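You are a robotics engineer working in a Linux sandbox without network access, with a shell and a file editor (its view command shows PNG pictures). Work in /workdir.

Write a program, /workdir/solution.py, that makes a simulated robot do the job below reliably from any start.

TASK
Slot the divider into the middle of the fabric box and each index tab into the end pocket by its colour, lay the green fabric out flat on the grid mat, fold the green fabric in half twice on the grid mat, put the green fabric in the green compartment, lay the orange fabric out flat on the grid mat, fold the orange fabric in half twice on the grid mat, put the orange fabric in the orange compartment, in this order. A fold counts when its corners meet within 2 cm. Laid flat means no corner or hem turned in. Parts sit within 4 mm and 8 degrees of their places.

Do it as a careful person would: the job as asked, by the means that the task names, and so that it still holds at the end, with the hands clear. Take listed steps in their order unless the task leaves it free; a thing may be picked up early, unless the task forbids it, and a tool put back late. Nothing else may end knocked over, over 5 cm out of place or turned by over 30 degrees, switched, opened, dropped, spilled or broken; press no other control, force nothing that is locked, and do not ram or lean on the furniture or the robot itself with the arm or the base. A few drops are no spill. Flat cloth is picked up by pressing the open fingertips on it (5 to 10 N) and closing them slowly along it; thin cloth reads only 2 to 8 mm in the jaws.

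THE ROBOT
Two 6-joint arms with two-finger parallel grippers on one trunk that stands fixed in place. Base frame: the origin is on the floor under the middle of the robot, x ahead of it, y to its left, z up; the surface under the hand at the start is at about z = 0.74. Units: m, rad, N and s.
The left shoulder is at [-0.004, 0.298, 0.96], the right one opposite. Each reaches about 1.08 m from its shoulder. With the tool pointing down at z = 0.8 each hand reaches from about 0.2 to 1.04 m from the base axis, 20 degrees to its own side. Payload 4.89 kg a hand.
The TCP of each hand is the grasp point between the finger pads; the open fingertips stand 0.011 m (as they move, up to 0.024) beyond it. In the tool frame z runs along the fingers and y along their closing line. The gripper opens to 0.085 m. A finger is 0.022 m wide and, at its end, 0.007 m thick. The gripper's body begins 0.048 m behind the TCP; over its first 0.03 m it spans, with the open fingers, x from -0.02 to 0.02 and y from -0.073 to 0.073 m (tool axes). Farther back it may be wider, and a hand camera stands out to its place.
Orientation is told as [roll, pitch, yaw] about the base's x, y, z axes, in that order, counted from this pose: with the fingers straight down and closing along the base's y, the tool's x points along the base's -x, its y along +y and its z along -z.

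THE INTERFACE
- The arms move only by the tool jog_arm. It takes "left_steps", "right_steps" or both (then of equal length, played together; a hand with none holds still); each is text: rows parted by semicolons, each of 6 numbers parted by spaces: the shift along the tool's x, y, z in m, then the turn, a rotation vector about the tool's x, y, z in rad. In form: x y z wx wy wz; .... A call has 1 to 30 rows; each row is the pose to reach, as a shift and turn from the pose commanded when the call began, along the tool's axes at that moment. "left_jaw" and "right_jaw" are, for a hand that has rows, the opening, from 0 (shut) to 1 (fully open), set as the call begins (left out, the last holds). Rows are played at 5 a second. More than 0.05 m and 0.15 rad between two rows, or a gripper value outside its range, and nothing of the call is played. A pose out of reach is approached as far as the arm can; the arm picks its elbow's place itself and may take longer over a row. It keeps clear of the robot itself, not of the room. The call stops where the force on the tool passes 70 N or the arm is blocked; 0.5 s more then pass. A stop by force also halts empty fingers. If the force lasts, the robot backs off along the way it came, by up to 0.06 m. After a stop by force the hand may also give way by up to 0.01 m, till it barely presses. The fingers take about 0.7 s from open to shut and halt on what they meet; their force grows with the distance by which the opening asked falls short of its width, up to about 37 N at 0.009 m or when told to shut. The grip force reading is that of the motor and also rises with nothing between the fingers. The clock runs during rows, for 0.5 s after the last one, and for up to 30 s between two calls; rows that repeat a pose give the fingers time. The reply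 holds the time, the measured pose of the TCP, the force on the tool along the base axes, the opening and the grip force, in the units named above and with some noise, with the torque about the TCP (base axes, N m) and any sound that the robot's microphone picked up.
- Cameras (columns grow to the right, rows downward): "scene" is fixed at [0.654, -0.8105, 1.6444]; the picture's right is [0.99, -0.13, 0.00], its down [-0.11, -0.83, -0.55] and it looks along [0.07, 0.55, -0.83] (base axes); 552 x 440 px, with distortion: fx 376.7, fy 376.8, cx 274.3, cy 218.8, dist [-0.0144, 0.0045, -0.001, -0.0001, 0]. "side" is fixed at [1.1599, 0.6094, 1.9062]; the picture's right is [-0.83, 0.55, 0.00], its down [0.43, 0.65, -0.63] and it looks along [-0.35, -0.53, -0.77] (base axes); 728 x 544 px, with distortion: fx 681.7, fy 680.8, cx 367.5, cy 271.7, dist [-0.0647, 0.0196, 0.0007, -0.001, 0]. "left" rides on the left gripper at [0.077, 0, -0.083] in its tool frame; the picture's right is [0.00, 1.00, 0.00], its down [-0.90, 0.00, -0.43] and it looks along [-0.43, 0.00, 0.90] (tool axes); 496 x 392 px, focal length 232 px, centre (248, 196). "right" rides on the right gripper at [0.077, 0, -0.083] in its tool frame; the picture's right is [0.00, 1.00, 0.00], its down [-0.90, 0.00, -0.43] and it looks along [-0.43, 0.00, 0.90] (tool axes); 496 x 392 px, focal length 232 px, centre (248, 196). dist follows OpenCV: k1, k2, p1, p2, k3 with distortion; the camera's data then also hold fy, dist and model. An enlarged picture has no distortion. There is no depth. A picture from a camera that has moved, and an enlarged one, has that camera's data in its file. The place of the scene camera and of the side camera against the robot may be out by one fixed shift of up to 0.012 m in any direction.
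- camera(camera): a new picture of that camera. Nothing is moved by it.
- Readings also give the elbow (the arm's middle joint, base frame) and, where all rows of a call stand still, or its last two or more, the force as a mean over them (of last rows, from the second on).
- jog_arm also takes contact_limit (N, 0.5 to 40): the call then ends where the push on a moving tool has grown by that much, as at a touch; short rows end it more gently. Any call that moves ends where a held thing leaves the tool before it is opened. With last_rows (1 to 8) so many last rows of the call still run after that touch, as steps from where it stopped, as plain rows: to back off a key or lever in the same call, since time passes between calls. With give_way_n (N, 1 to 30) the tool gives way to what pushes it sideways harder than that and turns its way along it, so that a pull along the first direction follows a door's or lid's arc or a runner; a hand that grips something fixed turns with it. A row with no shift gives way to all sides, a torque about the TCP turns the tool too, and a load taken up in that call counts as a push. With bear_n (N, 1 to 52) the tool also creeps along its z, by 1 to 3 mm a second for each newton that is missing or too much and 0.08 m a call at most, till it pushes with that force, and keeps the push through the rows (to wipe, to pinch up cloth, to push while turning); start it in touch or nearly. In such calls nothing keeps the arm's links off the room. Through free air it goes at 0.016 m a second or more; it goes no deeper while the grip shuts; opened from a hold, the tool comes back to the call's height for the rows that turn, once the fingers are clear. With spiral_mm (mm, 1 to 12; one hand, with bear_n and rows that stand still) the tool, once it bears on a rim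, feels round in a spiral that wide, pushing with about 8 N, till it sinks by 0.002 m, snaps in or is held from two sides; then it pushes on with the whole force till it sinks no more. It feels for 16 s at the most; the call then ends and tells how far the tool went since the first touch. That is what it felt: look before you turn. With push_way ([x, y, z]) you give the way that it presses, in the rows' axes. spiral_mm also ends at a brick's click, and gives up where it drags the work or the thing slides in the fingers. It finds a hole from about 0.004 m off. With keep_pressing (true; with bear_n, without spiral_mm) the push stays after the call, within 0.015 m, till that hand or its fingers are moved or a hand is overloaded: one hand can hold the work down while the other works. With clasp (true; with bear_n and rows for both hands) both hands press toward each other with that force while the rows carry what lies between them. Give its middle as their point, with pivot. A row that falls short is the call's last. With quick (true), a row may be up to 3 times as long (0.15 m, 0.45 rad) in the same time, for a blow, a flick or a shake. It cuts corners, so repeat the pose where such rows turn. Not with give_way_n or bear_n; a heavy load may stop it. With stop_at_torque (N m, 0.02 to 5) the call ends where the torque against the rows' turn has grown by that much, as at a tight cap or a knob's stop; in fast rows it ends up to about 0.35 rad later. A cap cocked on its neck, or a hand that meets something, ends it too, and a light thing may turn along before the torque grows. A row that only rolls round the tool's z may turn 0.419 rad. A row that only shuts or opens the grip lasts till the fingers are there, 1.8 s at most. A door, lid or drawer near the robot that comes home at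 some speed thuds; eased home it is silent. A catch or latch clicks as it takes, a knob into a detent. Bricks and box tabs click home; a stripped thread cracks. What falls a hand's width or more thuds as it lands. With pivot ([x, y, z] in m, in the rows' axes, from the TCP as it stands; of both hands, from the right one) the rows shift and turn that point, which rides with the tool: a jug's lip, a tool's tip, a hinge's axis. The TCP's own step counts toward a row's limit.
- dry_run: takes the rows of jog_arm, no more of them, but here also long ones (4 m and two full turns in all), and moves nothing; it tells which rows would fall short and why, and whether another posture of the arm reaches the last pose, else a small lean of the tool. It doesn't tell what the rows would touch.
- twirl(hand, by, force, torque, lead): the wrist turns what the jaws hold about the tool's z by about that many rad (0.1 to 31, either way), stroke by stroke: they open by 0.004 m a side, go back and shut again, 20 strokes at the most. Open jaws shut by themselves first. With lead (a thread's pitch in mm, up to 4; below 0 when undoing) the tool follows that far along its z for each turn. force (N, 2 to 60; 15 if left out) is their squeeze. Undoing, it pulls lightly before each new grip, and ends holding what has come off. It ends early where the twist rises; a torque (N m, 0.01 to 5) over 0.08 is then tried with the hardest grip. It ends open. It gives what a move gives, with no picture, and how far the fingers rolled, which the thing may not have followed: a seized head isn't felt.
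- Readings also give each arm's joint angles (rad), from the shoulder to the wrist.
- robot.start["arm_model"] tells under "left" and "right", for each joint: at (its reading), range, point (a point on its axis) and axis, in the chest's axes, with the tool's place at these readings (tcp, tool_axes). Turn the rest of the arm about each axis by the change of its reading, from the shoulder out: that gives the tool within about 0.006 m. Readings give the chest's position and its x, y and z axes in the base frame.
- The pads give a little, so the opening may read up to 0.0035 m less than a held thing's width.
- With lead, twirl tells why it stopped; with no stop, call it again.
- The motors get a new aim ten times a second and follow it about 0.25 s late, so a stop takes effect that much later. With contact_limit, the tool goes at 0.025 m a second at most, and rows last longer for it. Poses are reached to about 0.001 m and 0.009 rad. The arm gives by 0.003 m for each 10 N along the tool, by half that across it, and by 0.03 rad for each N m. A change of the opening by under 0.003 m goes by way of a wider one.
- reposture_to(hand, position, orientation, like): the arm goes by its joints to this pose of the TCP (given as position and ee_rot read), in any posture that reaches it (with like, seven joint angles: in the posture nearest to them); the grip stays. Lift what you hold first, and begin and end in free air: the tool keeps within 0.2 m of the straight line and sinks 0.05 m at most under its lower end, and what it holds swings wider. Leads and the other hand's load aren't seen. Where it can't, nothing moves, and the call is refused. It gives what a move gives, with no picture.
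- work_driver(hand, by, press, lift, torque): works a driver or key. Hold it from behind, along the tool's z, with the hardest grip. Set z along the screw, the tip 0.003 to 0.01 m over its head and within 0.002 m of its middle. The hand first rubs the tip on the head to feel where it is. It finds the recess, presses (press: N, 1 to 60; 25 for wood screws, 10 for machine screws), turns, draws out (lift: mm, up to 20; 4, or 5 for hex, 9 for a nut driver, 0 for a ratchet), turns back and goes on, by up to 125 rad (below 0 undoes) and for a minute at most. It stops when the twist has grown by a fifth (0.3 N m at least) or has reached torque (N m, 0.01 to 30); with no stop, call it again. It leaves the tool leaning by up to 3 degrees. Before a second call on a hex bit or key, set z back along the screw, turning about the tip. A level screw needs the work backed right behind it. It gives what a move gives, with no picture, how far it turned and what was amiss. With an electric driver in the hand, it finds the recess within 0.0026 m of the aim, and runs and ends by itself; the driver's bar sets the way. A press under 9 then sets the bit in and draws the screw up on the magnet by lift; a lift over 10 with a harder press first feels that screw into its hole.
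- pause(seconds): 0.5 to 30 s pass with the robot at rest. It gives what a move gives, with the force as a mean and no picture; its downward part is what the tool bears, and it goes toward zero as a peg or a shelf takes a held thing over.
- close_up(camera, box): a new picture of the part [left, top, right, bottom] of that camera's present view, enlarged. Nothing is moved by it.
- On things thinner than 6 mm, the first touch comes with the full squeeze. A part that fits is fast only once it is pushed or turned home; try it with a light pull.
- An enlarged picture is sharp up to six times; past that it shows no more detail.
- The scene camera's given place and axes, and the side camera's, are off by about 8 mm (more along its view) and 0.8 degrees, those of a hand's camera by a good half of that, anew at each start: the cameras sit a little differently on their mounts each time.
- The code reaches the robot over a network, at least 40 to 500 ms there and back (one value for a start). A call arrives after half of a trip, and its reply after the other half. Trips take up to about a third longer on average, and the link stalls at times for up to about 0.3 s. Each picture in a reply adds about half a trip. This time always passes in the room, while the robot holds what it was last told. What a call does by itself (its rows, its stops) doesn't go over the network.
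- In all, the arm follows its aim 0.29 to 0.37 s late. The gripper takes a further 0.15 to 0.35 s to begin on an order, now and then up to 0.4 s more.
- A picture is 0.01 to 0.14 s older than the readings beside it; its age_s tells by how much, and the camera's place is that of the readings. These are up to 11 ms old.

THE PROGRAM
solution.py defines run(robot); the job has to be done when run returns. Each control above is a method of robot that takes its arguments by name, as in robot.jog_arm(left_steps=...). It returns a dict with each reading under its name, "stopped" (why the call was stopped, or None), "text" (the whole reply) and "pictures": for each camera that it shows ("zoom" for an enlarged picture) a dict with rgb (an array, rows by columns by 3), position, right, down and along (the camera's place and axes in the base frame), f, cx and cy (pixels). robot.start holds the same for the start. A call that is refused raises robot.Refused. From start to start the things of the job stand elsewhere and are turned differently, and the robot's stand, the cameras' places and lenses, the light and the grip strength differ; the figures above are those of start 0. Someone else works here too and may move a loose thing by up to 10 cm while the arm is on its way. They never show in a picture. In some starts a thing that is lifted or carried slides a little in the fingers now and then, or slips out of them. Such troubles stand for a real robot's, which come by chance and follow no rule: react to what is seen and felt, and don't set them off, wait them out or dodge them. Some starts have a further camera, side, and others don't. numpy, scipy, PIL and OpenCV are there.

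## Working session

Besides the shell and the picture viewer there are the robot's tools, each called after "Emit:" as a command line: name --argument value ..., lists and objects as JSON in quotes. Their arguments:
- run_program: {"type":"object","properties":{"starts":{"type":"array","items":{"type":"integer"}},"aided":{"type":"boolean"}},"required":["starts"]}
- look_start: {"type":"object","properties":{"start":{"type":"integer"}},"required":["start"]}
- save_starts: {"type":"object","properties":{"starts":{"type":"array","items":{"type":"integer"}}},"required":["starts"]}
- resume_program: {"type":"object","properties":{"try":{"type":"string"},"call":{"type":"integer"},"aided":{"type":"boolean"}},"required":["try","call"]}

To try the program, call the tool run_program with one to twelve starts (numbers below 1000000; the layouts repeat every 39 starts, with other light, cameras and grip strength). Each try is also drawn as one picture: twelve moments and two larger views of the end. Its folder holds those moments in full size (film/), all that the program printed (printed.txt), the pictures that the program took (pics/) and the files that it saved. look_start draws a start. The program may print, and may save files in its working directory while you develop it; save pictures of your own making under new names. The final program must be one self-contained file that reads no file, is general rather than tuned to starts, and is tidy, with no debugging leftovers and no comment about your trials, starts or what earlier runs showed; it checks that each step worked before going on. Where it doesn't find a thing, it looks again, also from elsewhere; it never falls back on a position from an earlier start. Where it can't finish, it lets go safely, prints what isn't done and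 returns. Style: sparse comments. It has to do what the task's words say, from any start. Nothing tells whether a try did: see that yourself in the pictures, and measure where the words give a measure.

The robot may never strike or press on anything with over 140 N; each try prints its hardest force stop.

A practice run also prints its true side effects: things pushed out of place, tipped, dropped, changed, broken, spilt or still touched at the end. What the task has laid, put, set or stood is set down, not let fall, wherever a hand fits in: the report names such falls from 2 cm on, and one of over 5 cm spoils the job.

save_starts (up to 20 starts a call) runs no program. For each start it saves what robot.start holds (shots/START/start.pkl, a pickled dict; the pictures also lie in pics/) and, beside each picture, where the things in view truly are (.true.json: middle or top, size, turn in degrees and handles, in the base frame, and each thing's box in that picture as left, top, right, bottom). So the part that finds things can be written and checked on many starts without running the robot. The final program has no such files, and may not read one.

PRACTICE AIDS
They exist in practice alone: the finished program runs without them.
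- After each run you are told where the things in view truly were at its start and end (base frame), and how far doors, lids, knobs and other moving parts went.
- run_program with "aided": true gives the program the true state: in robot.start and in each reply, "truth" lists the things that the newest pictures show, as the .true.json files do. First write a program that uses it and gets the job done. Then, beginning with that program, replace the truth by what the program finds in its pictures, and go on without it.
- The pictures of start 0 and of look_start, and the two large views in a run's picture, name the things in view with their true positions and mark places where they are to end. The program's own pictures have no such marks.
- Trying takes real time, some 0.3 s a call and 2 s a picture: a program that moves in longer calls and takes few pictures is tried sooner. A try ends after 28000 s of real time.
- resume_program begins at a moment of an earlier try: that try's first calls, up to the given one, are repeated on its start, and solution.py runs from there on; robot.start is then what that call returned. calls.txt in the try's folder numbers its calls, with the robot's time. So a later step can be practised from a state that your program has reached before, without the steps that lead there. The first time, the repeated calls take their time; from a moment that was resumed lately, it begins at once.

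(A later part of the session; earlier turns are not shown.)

View /workdir/view/a.png

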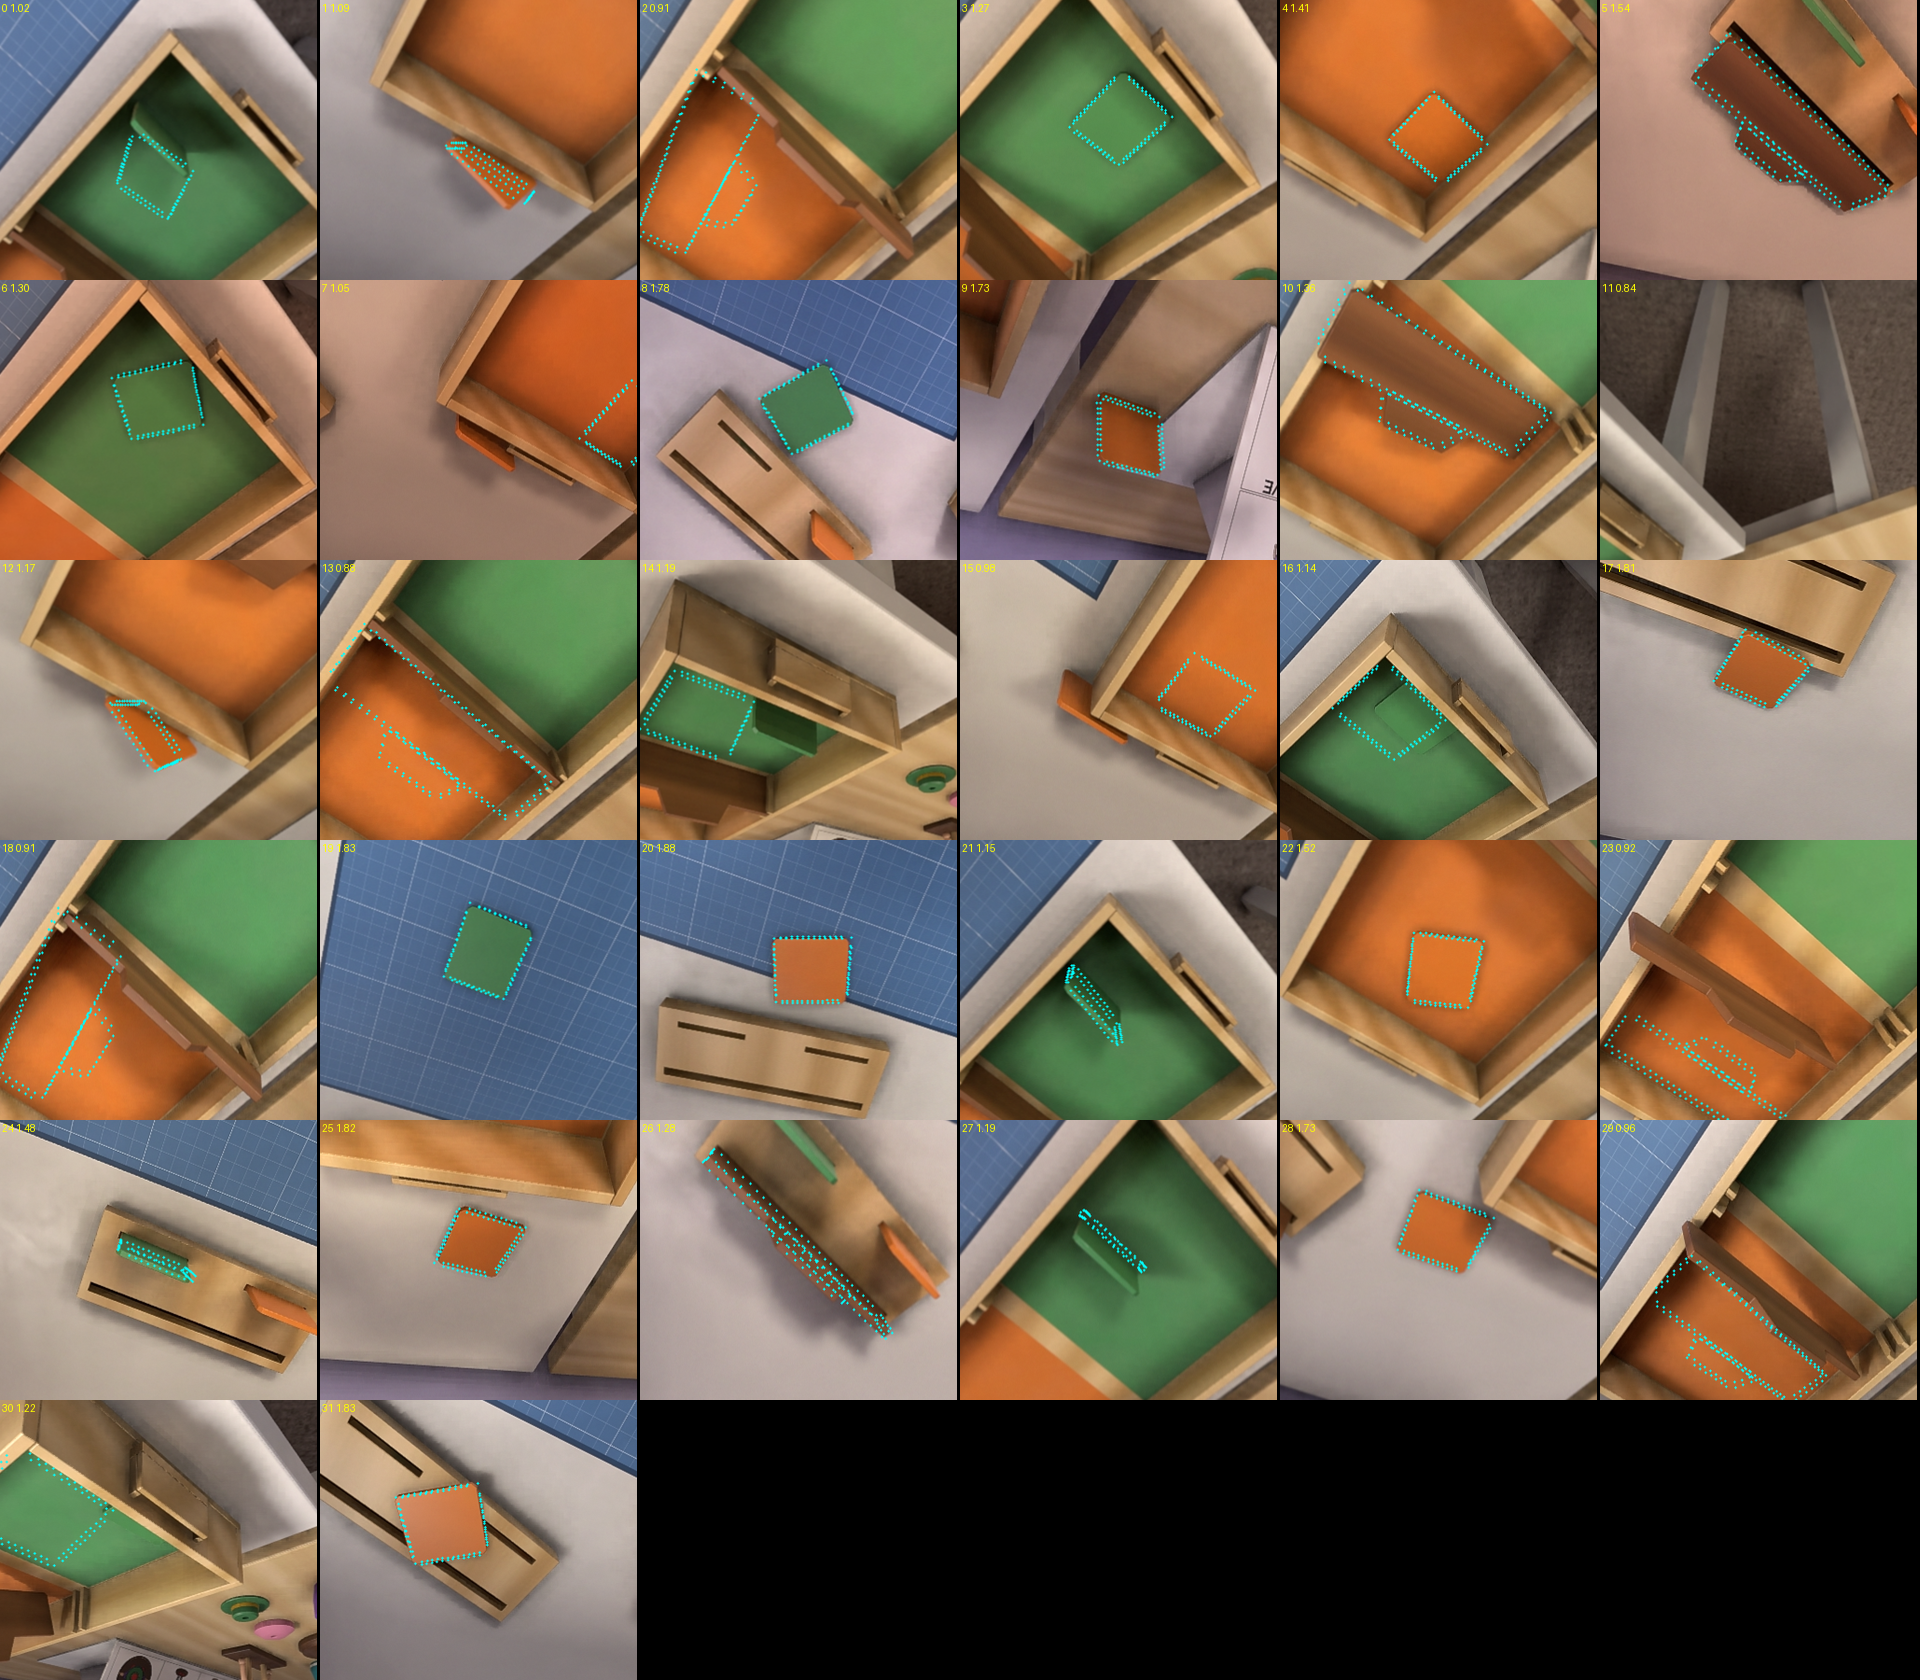

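```bash
cd /workdir; wc -l src/*.py; cat src/00_core.py; cat src/10_vision.py
```

```text
   296 src/00_core.py
   306 src/10_vision.py
   191 src/20_solids.py
    96 src/22_loose.py
   284 src/30_cloth.py
   125 src/35_cell.py
   359 src/38_fitter.py
   504 src/40_fabric.py
    67 src/dev.py
    59 src/dev2.py
  2287 total
"""Fits the divider and index tabs into the fabric box, then spreads, folds and stows both fabrics."""
import collections
import copy
import itertools

import cv2
import numpy as np
from scipy import ndimage
from scipy.optimize import least_squares
from scipy.spatial.transform import Rotation

HANDS = ('left', 'right')
UP = np.array([0.0, 0.0, 1.0])
TOOL_DOWN = np.diag([-1.0, 1.0, -1.0])
FULL_OPEN = 0.085
FINGERTIP = 0.0245


class Trouble(Exception):
    """A step that did not work."""


# ---------------------------------------------------------------- geometry

def unit(v):
    v = np.asarray(v, float)
    return v / max(np.linalg.norm(v), 1e-12)


def norm(v):
    return float(np.linalg.norm(v))


def turn(v):
    return cv2.Rodrigues(np.array(v, float))[0]


def rotvec(R):
    return Rotation.from_matrix(R).as_rotvec()


def heading(angle):
    return np.array([np.cos(angle), np.sin(angle), 0.0])


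def bearing(v):
    return float(np.arctan2(v[1], v[0]))


def wrap(angle, period=2 * np.pi):
    return (angle + period / 2) % period - period / 2


def at_height(p, z):
    return np.array([p[0], p[1], z])


def level(v):
    return unit(at_height(v, 0.0))


def tool_frame(fingers, closing):
    z = unit(fingers)
    y = unit(np.asarray(closing, float) - z * np.dot(closing, z))
    return np.column_stack([np.cross(y, z), y, z])


def leaning(closing, lean=0.0):
    """Fingers down and closing along a level line, leant about it away from the camera's side."""
    return tool_frame(-UP, closing) @ turn([0.0, -lean, 0.0])


def flipped(R):
    return R @ np.diag([-1.0, -1.0, 1.0])


def raised(pose, by):
    return pose[0] + by * UP, pose[1]


def other(hand):
    return HANDS[hand == 'left']


def eased(n):
    s = np.arange(1, n + 1) / n
    return s * s * (3 - 2 * s)


class Arm:
    """Kinematics of one arm, from the model in the start's readings."""
    JOINTS = [0, 1, 3, 4, 5, 6]
    LINKS = [0.075, 0.075, 0.065, 0.058, 0.05]
    HAND = np.array([[0, 0, 0.008, 0.016], [0, -0.028, -0.028, 0.018], [0, 0.028, -0.028, 0.018], [0, -0.048, -0.06, 0.023],
                     [0, 0.048, -0.06, 0.023], [0, 0, -0.085, 0.043], [0.077, 0, -0.088, 0.028], [-0.042, 0, -0.075, 0.024]])

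    def __init__(self, model, chest, axes):
        axes = np.array(axes, float)
        self.at = np.array(model['at'])[self.JOINTS]
        self.limits = np.array(model['range'])[self.JOINTS]
        self.points = np.array(model['point'])[self.JOINTS] @ axes + chest
        self.axes = np.array([unit(a) for a in np.array(model['axis'])[self.JOINTS] @ axes])
        self.tcp = np.array(model['tcp']) @ axes + chest
        self.R = (np.array(model['tool_axes']) @ axes).T
        self.base = self.points[0]
        self.hand_length = np.dot(self.tcp - self.points[4], self.R[:, 2])
        self.wrist = self.tcp - self.hand_length * self.R[:, 2]
        self.normal = self.axes[1]
        self.in_plane = UP + 1j * np.cross(self.normal, UP)
        self.senses = np.sign(np.r_[self.axes[0] @ UP, self.axes[1:4] @ self.normal, 1, 1])
        self.wrist_side = np.sign(np.cross(self.R[:, 2], self.normal) @ self.axes[4])
        self.sixth_by_fifth = np.cross(self.axes[4], self.axes[5])

    def forward(self, q):
        R, t, points, axes = np.eye(3), np.zeros(3), [], []
        for point, axis, change in zip(self.points, self.axes, q - self.at):
            points.append(R @ point + t)
            axes.append(R @ axis)
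            Q = cv2.Rodrigues(axes[-1] * change)[0]
            R, t = Q @ R, Q @ (t - points[-1]) + points[-1]
        return R @ self.tcp + t, R @ self.R, np.array(points), np.array(axes)

    def solve(self, p, R, spare=0.1, any_roll=False):
        """Joint angles for a pose in the arm's first posture, or None if a joint would be near its end."""
        wrist = p - self.hand_length * R[:, 2] - self.base
        offset = (self.wrist - self.base) @ self.normal / np.hypot(*wrist[:2])
        swing = bearing(wrist) + np.arccos(np.clip(offset, -1, 1)) - bearing(self.normal)
        back = turn(-swing * UP)
        pitch = np.angle(-1j * self.wrist_side * (back @ R[:, 2] @ self.in_plane) / (self.axes[4] @ self.in_plane))
        shoulder, upper, fore = np.diff(self.points[:4], axis=0) @ self.in_plane
        target = back @ wrist @ self.in_plane - shoulder + (self.points[3] - self.wrist) @ self.in_plane * np.exp(1j * pitch)
        cosine = (abs(target) ** 2 - abs(upper) ** 2 - abs(fore) ** 2) / abs(2 * upper * fore)
        if abs(cosine) > 1:
            return None
        elbow = np.copysign(np.arccos(cosine), np.angle(fore / upper)) - np.angle(fore / upper)
        lift = np.angle(target / (upper + fore * np.exp(1j * elbow)))
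        rest = turn(-pitch * self.normal) @ back @ R @ self.R.T
        fifth, sixth = rest @ self.axes[5], self.axes[4] @ rest
        changes = [swing, lift, elbow, pitch - lift - elbow, np.arctan2(fifth @ self.sixth_by_fifth, fifth @ self.axes[5]),
                   np.arctan2(sixth @ self.sixth_by_fifth, sixth @ self.axes[4])]
        middle = self.limits.mean(1)
        q = middle + wrap(self.at + self.senses * changes - middle)
        room = self.limits[:, 1] - middle - np.abs(q - middle)
        return q if room[:5 if any_roll else 6].min() > spare and room[2] > 2 * spare else None

    def outward(self, p):
        return level(p - self.base)

    def balls(self, p, R):
        """The forearm, wrist and hand at a pose as rows of centre and radius; None if out of reach."""
        q = self.solve(p, R)
        if q is None:
            return None
        joints = np.column_stack([np.vstack([self.forward(q)[2][2:5], p - np.outer([self.hand_length, 0.13], R[:, 2])]), self.LINKS])
        links = [np.linspace(a, b, 2 + int(norm(b - a) / 0.04)) for a, b in zip(joints, joints[1:])]
        return np.vstack(links + [np.column_stack([p + self.HAND[:, :3] @ R.T, self.HAND[:, 3]])])


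# ---------------------------------------------------------------- motion

class Body:
    """The robot's readings and moves, in the base frame."""

    def __init__(self, robot):
        self.robot = robot
        self.now = start = robot.start
        self.jaws = {hand: FULL_OPEN for hand in HANDS}
        self.arms = {h: Arm(start['arm_model'][h], start['chest position'], start['chest axes']) for h in HANDS}

    def pose(self, hand):
        R = Rotation.from_euler('xyz', self.now[hand + '_ee_rot']).as_matrix() @ TOOL_DOWN
        return np.array(self.now[hand + '_position']), R

    def joints(self, hand):
        return np.array(self.now[hand + '_joint angles'])[Arm.JOINTS]

    def width(self, hand):
        return self.now[hand + '_gripper_width']

    def force(self, hand):
        return np.array(self.now[hand + '_wrist_force'])

    def wait(self, seconds):
        self.now = self.robot.pause(seconds=seconds)

    def rows(self, hand, path):
        """Poses as the text of a jog, with no step longer than a row may be."""
        p0, R0 = p, R = self.pose(hand)
        rows = []
        for q, Q in path:
            shift, swing = q - p, rotvec(R.T @ Q)
            p, R = p + shift / max(norm(shift) / 0.049, 1), R @ turn(swing / max(norm(swing) / 0.148, 1))
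            rows.append(' '.join('%.5f' % v for v in np.r_[R0.T @ (p - p0), rotvec(R0.T @ R)]))
        return ';'.join(rows)

    def play(self, paths, jaws=None, **options):
        """Plays a list of poses for each hand; returns why it was stopped, if it was."""
        first, length = 0, max(len(path) for path in paths.values())
        paths = {hand: path + path[-1:] * (length - len(path)) for hand, path in paths.items()}
        while first < length:
            for hand, path in paths.items():
                options[hand + '_steps'] = self.rows(hand, path[first:first + 30])
                if jaws and hand in jaws:
                    self.jaws[hand] = jaws[hand]
                    options[hand + '_jaw'] = float(np.clip(jaws[hand] / FULL_OPEN, 0, 1))
            self.now = self.robot.jog_arm(**options)
            stopped = self.now['stopped']
            if stopped and 'left the tool' in stopped and all(self.jaws[hand] for hand in paths):
                first += max(1, int(np.argmin([sum(norm(path[i][0] - self.pose(hand)[0]) for hand, path in paths.items())
                                               for i in range(first, min(first + 30, length))])))
            elif stopped:
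                return stopped
            else:
                first += 30
        return None

    def leg(self, hand, start, goal):
        """A straight line between poses, as a function of 0..1; a large turn goes the wrist's way."""
        (p0, R0), (p, R), arm = start, goal, self.arms[hand]
        w = rotvec(R0.T @ R)
        first, last = (arm.solve(p0, R0, spare=-0.1), arm.solve(p, R)) if norm(w) > 0.5 else (None, None)
        if first is None or last is None:
            return lambda s: (p0 + s * (p - p0), R0 @ turn(s * w))
        return lambda s: (p0 + s * (p - p0), arm.forward(first + s * (last - first))[1])

    def sweep(self, routes, speed=0.22, jaws=None, ease=False, **options):
        """Takes each hand through its list of poses, in step with the other."""
        legs, lengths = [], []
        here = {hand: self.pose(hand) for hand in routes}
        for i in range(max(len(route) for route in routes.values())):
            goals = {hand: route[min(i, len(route) - 1)] for hand, route in routes.items()}
            legs.append({hand: self.leg(hand, here[hand], goals[hand]) for hand in routes})
            here, rows = goals, 0.01
            for leg in legs[-1].values():
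                poses = [leg(s) for s in np.linspace(0, 1, 7)]
                for (p, R), (q, Q) in zip(poses, poses[1:]):
                    rows = max(rows, 6 * norm(q - p) / (0.2 * speed), 6 * norm(rotvec(R.T @ Q)) / 0.135)
            lengths.append(rows if ease else np.ceil(rows))
        ends = np.r_[0, np.cumsum(lengths)]
        times = ends[-1] * eased(int(np.ceil(1.5 * ends[-1]))) if ease else np.arange(1, ends[-1] + 1)
        index = np.clip(np.searchsorted(ends, times) - 1, 0, len(legs) - 1)
        paths = {hand: [legs[i][hand]((t - ends[i]) / lengths[i]) for i, t in zip(index, times)] for hand in routes}
        return self.play(paths, jaws, **options)

    def move(self, hand, p, R=None, speed=0.22, jaw=None, **options):
        goal = np.asarray(p, float), self.pose(hand)[1] if R is None else R
        return self.sweep({hand: [goal]}, speed, None if jaw is None else {hand: jaw}, **options)

    def travel(self, goals, jaws=None):
        """Takes the hands through free air, by the way that best keeps the arms apart."""
        here = {hand: self.pose(hand) for hand in HANDS}
        there = {**here, **goals}
        apart = lambda poses: {h: (p + 0.04 * UP - 0.09 * self.arms[h].outward(p), R) if h in goals else (p, R)
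                               for h, (p, R) in poses.items()}
        enough, best = min(0.04, self.room(here) - 0.003, self.room(there) - 0.003), (-np.inf, None)
        for way in ([there], [apart(here), there], [apart(there), there], [apart(here), apart(there), there]):
            legs = [{hand: self.leg(hand, a[hand], b[hand]) for hand in HANDS} for a, b in zip([here] + way, way)]
            room = min(self.room({hand: leg[hand](s) for hand in HANDS}) for leg in legs for s in (0.2, 0.4, 0.6, 0.8))
            best = max(best, (room, way), key=lambda option: option[0])
            if room >= enough:
                break
        stopped = self.sweep({hand: [poses[hand] for poses in best[1]] for hand in goals}, jaws=jaws)
        if stopped or not all(self.is_at(hand, *goal) for hand, goal in goals.items()):
            raise Trouble(stopped or 'an arm fell short')

    def is_at(self, hand, p, R):
        q, Q = self.pose(hand)
        return norm(q - p) < 0.012 and norm(rotvec(R.T @ Q)) < 0.06

    def stay(self, hands, rows=3, jaw=None, **options):
        jaws = None if jaw is None else {h: jaw for h in hands}
        return self.play({h: [self.pose(h)] * rows for h in hands}, jaws, **options)

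    def settle(self, hand, p, R):
        """Makes up for what a longer move has missed."""
        for _ in range(3):
            q, Q = self.pose(hand)
            if norm(q - p) < 0.0004 and norm(rotvec(R.T @ Q)) < 0.003:
                return
            self.move(hand, p, R, 0.06)

    def in_reach(self, hand, p, R):
        """The pose leant outward no more than the reach asks."""
        arm = self.arms[hand]
        for lean in np.arange(0.0, 0.8, 0.05):
            Q = turn(lean * np.cross(arm.outward(p), UP)) @ R
            if arm.solve(p + 0.008 * arm.outward(p), Q) is not None:
                return p, Q
        raise Trouble('a place is out of reach')

    def room(self, poses):
        """The gap between the arms with both hands at these poses; negative if one is out of reach."""
        left, right = (self.arms[hand].balls(*poses[hand]) for hand in HANDS)
        if left is None or right is None:
            return -1.0
        return float((np.linalg.norm(left[:, None, :3] - right[:, :3], axis=2) - left[:, 3:] - right[:, 3]).min())


# ---------------------------------------------------------------- pictures

class View:
    """A picture with its camera's place; R's columns are the picture's right, down and along."""

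    def __init__(self, picture, white=None):
        self.rgb = picture['rgb']
        self.p = np.array(picture['position'], float)
        self.R = Rotation.from_matrix(np.column_stack([picture[k] for k in ('right', 'down', 'along')])).as_matrix()
        self.f = np.array([picture['f'], picture.get('fy') or picture['f']], float)
        self.centre = np.array([picture['cx'], picture['cy']], float) - 0.5
        self.dist = np.zeros(5) if picture.get('dist') is None else np.array(picture['dist'], float)
        self.size = np.array(self.rgb.shape[1::-1])
        self.white = np.ones(3) if white is None else white
        self.known = {}

    def move_to(self, frame):
        self.p, self.R = frame.p, frame.R

    def project(self, points):
        d = (np.asarray(points, float) - self.p) @ self.R
        xy = d[..., :2] / np.maximum(d[..., 2:], 1e-3)
        if self.dist.any():
            r2 = np.minimum((xy ** 2).sum(-1, keepdims=True), 1.5)
            xy = xy * (1 + self.dist[0] * r2 + self.dist[1] * r2 ** 2)
        return xy * self.f + self.centre

    def rays(self, pixels):
        xy = (np.asarray(pixels, float) - self.centre) / self.f
        r2 = (xy ** 2).sum(-1, keepdims=True)
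        xy = xy / (1 + self.dist[0] * r2 + self.dist[1] * r2 ** 2)
        d = np.concatenate([xy, np.ones_like(r2)], -1) @ self.R.T
        return d / np.linalg.norm(d, axis=-1, keepdims=True)

    def on_plane(self, pixels, z):
        d = self.rays(pixels)
        return self.p + d * (z - self.p[2]) / np.minimum(d[..., 2:], -1e-3)

    def inside(self, pixels, margin=0):
        return ((pixels >= margin) & (pixels <= self.size - 1 - margin)).all(-1)

    def scale(self, point):
        """Pixels per metre at a point."""
        return self.f[0] / max((point - self.p) @ self.R[:, 2], 0.02)

    def tones(self, blur=0.8):
        """Log ratios red/green and blue/green after white balance, and the brightness."""
        rgb = cv2.GaussianBlur(self.rgb.astype(np.float32), (0, 0), blur) / self.white.astype(np.float32)
        log = np.log(rgb + 4)
        return log[..., 0] - log[..., 1], log[..., 2] - log[..., 1], rgb.mean(-1)


def sample(image, pixels, order=1):
    return ndimage.map_coordinates(image, [pixels[..., 1], pixels[..., 0]], order=order, mode='nearest')


def disc(radius):
    return cv2.getStructuringElement(cv2.MORPH_ELLIPSE, (2 * max(int(round(radius)), 1) + 1,) * 2)


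def morph(mask, operation, radius):
    return cv2.morphologyEx(mask.astype(np.uint8), operation, disc(radius)) > 0


def blobs(mask, least=1):
    """The connected patches of a mask, largest first."""
    n, labels, stats, _ = cv2.connectedComponentsWithStats(mask.astype(np.uint8))
    order = 1 + np.argsort(-stats[1:, cv2.CC_STAT_AREA])
    return [labels == i for i in order[:12] if stats[i, cv2.CC_STAT_AREA] >= least]


def outline(mask):
    contours = cv2.findContours(mask.astype(np.uint8), cv2.RETR_EXTERNAL, cv2.CHAIN_APPROX_NONE)[0]
    return max(contours, key=len)[:, 0].astype(float)


class Chart:
    """A level map of part of the table, with its first axis along the columns."""

    def __init__(self, centre, half, step, angle=0.0):
        self.step, self.axes = step, np.array([heading(angle), heading(angle + np.pi / 2)])
        self.origin = centre - np.asarray(half) @ self.axes
        columns, rows = (int(2 * h / step) + 1 for h in half)
        self.points = self.place(np.stack(np.meshgrid(np.arange(columns), np.arange(rows)), -1))

    def place(self, cells):
        return self.origin + np.asarray(cells, float) * self.step @ self.axes

    def cell(self, points):
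        return (points - self.origin) @ self.axes.T / self.step

    def draw(self, view, image):
        """The image as it lies on the map; zero where the view does not reach."""
        pixels = view.project(self.points).astype(np.float32)
        return cv2.remap(image.astype(np.float32), pixels, None, cv2.INTER_LINEAR)


def relief(views, chart, heights):
    """The height over each cell of a chart at which the views agree best, and how much they still differ there."""
    size = chart.points.shape[1::-1]
    cells = np.float32([[0, 0], [size[0], 0], size, [0, size[1]]])
    inks, costs = [], []
    for view in views:
        mm = view.scale(chart.points.mean((0, 1))) / 1000
        ink = np.log(view.rgb[..., ::2].astype(np.float32) + 8)
        ink = cv2.GaussianBlur(ink, (0, 0), 0.7 * mm) - cv2.GaussianBlur(ink, (0, 0), 3 * mm)
        inks.append(ink / np.sqrt(cv2.GaussianBlur((ink ** 2).sum(-1), (0, 0), 4 * mm) + 0.0004)[..., None])
    for z in heights:
        maps = [cv2.getPerspectiveTransform(cells, np.float32(view.project(chart.place(cells) + z * UP))) for view in views]
        laid = [cv2.warpPerspective(ink, M, size, flags=cv2.INTER_LINEAR | cv2.WARP_INVERSE_MAP) for ink, M in zip(inks, maps)]
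        spread = sum((a - b) ** 2 for a, b in itertools.combinations(laid, 2)) / len(laid) ** 2
        costs.append(cv2.GaussianBlur(spread[..., 0] + spread[..., 1], (0, 0), 0.0035 / chart.step))
    costs = np.array(costs)
    best = np.clip((costs + np.float32(np.abs(heights))[:, None, None]).argmin(0), 1, len(heights) - 2)
    below, cost, above = (np.take_along_axis(costs, best[None] + k, 0)[0] for k in (-1, 0, 1))
    shift = np.clip(0.5 * (below - above) / np.maximum(below - 2 * cost + above, 1e-6), -1, 1)
    return heights[best] + shift * (heights[1] - heights[0]), cost


def find_edges(view, image, points, tangents, reach, signs=None):
    """Searches across projected edges for the steepest step; gives pixels, normals and steepness.

    With signs, the image's first layer has to rise in their direction, and any others sharpen the search."""
    pixels = view.project(points)
    along = view.project(points + 1e-4 * tangents) - pixels
    along /= np.maximum(np.linalg.norm(along, axis=1, keepdims=True), 1e-9)
    normals = along[:, ::-1] * [1, -1]
    if signs is not None:
        normals *= np.sign(((view.project(points + 1e-4 * signs) - pixels) * normals).sum(1, keepdims=True) + 1e-12)
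    offsets = np.arange(-np.ceil(reach) - 2, np.ceil(reach) + 2.1, 0.5)
    lines = pixels[:, None] + offsets[:, None] * normals[:, None]
    layers = image.reshape(image.shape[:2] + (-1,)).transpose(2, 0, 1)
    profile = np.array([sum(sample(layer, lines + k * along[:, None]) for k in (-2, 0, 2)) / 3 for layer in layers])
    slope = ndimage.gaussian_filter1d(profile, 2.0, axis=2, order=1, mode='nearest') * 2
    if signs is None or len(layers) == 1:
        slope = np.linalg.norm(slope, axis=0) if signs is None else slope[0]
    else:
        slope = ndimage.gaussian_filter1d(slope[0], 3.0, mode='nearest') * np.sqrt(np.linalg.norm(slope[1:], axis=0))
    best = 3 + (slope * (1 - 0.3 * (offsets / offsets[-1]) ** 2))[:, 3:-3].argmax(1)
    before, peak, after = (slope[np.arange(len(best)), best + k] for k in (-1, 0, 1))
    shift = np.clip(0.5 * (before - after) / np.minimum(before - 2 * peak + after, -1e-9), -1, 1)
    found = pixels + (offsets[best] + 0.5 * shift)[:, None] * normals
    usable = view.inside(lines[:, 0], 2) & view.inside(lines[:, -1], 2) & (np.abs(shift) < 1)
    return found, normals, np.where(usable, peak, 0.0)


def rectangle(half_u, half_v, spacing):
    """Points round a rectangle, with the directions along and out of its sides."""
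    points, tangents, normals = [], [], []
    for out, reach, span in (([1, 0, 0], half_u, half_v), ([0, 1, 0], half_v, half_u)):
        for out in (np.array(out, float), -np.array(out, float)):
            along = np.cross(UP, out)
            for s in np.arange(-span + spacing, span - spacing / 2, spacing):
                points.append(out * reach + along * s)
                tangents.append(along)
                normals.append(out)
    return np.array(points), np.array(tangents), np.array(normals)


class Frame:
    """Where a thing is and how it is turned."""

    def __init__(self, p, R):
        self.p, self.R = np.array(p, float), np.array(R, float)

    @classmethod
    def flat(cls, p, angle):
        return cls(p, turn(angle * UP))

    def place(self, local):
        return self.p + np.asarray(local, float) @ self.R.T

    def local(self, points):
        return (np.asarray(points, float) - self.p) @ self.R

    def nudged(self, change):
        """Shifted and turned along its own axes."""
        return Frame(self.place(change[:3]), self.R @ turn(change[3:]))

    def holding(self, inner):
        return Frame(self.place(inner.p), self.R @ inner.R)

    def relative(self, other):
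        return Frame(self.local(other.p), self.R.T @ other.R)

    def inverse(self):
        return Frame(-self.p @ self.R, self.R.T)

    @property
    def pose(self):
        return self.p, self.R


# ---------------------------------------------------------------- cameras and the mat

MAT = np.array([0.32, 0.35])
TABLE_GUESS = 0.74
WHITE = 150


def mat_blue(view):
    red, blue, bright = view.tones()
    return (blue - red > 0.25) & (blue > 0.08) & (bright > 35)


def spot_mat(views):
    """The grid mat's rough place, from the view that shows most of it."""
    chart = Chart(np.array([0.8, 0.0, TABLE_GUESS]), (0.55, 1.0), 0.004)
    best = (0.6, None)
    for view in views:
        for blob in blobs(morph(chart.draw(view, mat_blue(view)) > 0.5, cv2.MORPH_OPEN, 2), 2000):
            corners = chart.place(cv2.boxPoints(cv2.minAreaRect(outline(blob).astype(np.float32))))
            sides = sorted([corners[1] - corners[0], corners[2] - corners[1]], key=norm)
            misfit = np.abs([norm(s) for s in sides] / MAT - 1).max()
            score = min(blob.sum() * chart.step ** 2 / MAT.prod(), 1) - 5 * misfit
            if score > best[0]:
                best = (score, Frame.flat(corners.mean(0), wrap(bearing(sides[0]), np.pi)))
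    return best[1]


def table_white(view, mat):
    """A camera's colour cast and exposure, from the bare table just outside the mat."""
    pixels = view.project(mat.place(rectangle(*(MAT / 2 + 0.015), 0.005)[0]))
    pixels = pixels[view.inside(pixels, 2)].astype(int)
    rgb = cv2.blur(view.rgb, (3, 3))[pixels[:, 1], pixels[:, 0]] + 1.0
    tone = np.log(rgb / rgb[:, 1:2])
    pale = (np.abs(tone - [0.07, 0, -0.03]).max(1) < 0.25) & (rgb[:, 1] > 45) & (rgb.max(1) < 252)
    return np.exp(np.median(tone[pale], axis=0)) * np.median(rgb[pale, 1]) / WHITE if pale.sum() > 10 else None


def calibrate(views, mat):
    """Fits the mat's place and a hand camera's seat to the mat's edges in several of its views."""
    points, tangents, normals = rectangle(*(MAT / 2), 0.008)
    given = [Frame(view.p, view.R) for view in views]
    spread = np.r_[0.05, 0.05, 0.2, [0.006] * 3, [0.012] * 3]

    def seat(x):
        for view, frame in zip(views, given):
            view.move_to(frame.nudged(x[3:]))
        return mat.nudged(np.r_[x[:2], 0, 0, 0, x[2]])

    def misses(x):
        placed = seat(x).place(points)
        return np.concatenate([((view.project(placed[keep]) - found) * across).sum(1) for view, (keep, found, across) in zip(views, edges)])

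    x = np.zeros(len(spread))
    tones = [(view.tones(), np.sqrt(view.rgb[..., 0].astype(np.float32))) for view in views]
    for reach in (24, 12, 6, 3, 2):
        now, edges = seat(x), []
        for view, ((red, blue, _), image) in zip(views, tones):
            found, across, steep = find_edges(view, image, now.place(points), tangents @ now.R.T, reach, normals @ now.R.T)
            inner, outer = found - 6 * across, found + 5 * across
            keep = (steep > 0.1) & (sample(blue - red, inner) > 0.2) & (np.abs(sample(blue - red, outer)) < 0.15)
            edges.append((keep, found[keep], across[keep]))
        x = least_squares(lambda x: np.r_[misses(x), 0.7 * x / spread], x, x_scale=spread, loss='soft_l1', f_scale=reach / 5, max_nfev=12).x
    if len(misses(x)) < 150 or np.median(np.abs(misses(x))) > 0.8:
        raise Trouble('the views of the mat do not agree')
    return seat(x), x[3:]


def table_edge(views, mat):
    """How far the table's near edge is from the middle of the mat; None if it is not close to the mat."""
    points = mat.place([[-MAT[0] / 2 - 0.055, v, 0] for v in np.linspace(-0.15, 0.15, 31)])
    along, inward, gaps = np.tile(mat.R[:, 1], (31, 1)), np.tile(mat.R[:, 0], (31, 1)), []
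    for view in views:
        found, _, steep = find_edges(view, np.sqrt(view.tones()[2]), points, along, 0.045 * view.scale(points[15]), inward)
        gaps.extend(-mat.local(view.on_plane(found[steep > 0.15], mat.p[2]))[:, 0])
    agreeing = max(([gap for gap in gaps if abs(gap - some) < 0.003] for some in gaps), key=len, default=[])
    return float(np.median(agreeing)) if len(agreeing) > 15 else None


class Eyes:
    """Takes pictures and corrects them for colour cast and for the hand cameras' seats."""

    def __init__(self, body):
        self.body = body
        self.first = {name: View(picture) for name, picture in body.now['pictures'].items()}
        self.fixed = [name for name in self.first if name not in HANDS]
        self.white = {}
        self.seats = {hand: np.zeros(6) for hand in HANDS}
        self.mounts = {hand: Frame(*body.pose(hand)).relative(self.first[hand]) for hand in HANDS}

    def look(self, camera, points=None, margin=0.02):
        """A new picture, enlarged to what lies round the given points."""
        view, box = copy.copy(self.first[camera]), None
        if camera in HANDS:
            view.move_to(Frame(*self.body.pose(camera)).holding(self.mounts[camera]).nudged(self.seats[camera]))
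        if points is not None:
            pixels, pad = view.project(points), margin * view.scale(np.mean(points, axis=0))
            low, high = pixels.min(0) - pad, pixels.max(0) + pad
            size = np.minimum(np.maximum(high - low, view.size / 6), view.size)
            corner = np.clip((low + high - size) / 2, 0, view.size - size)
            box = [int(v) for v in np.r_[corner, corner + size]] if (size < 0.9 * view.size).all() else None
        robot = self.body.robot
        reply = robot.camera(camera=camera) if box is None else robot.close_up(camera=camera, box=box)
        view = View(next(iter(reply['pictures'].values())), self.white.get(camera))
        if camera in HANDS:
            view.move_to(Frame(view.p, view.R).nudged(self.seats[camera]))
        return view

    def aimed(self, hand, target, direction, distance, closing):
        """The tool's pose at which its camera sees a target from a distance, clear of the fingers."""
        R = tool_frame(direction, closing) @ turn([0.0, 0.2, 0.0])
        return target - unit(direction) * distance - R @ self.mounts[hand].p, R
```

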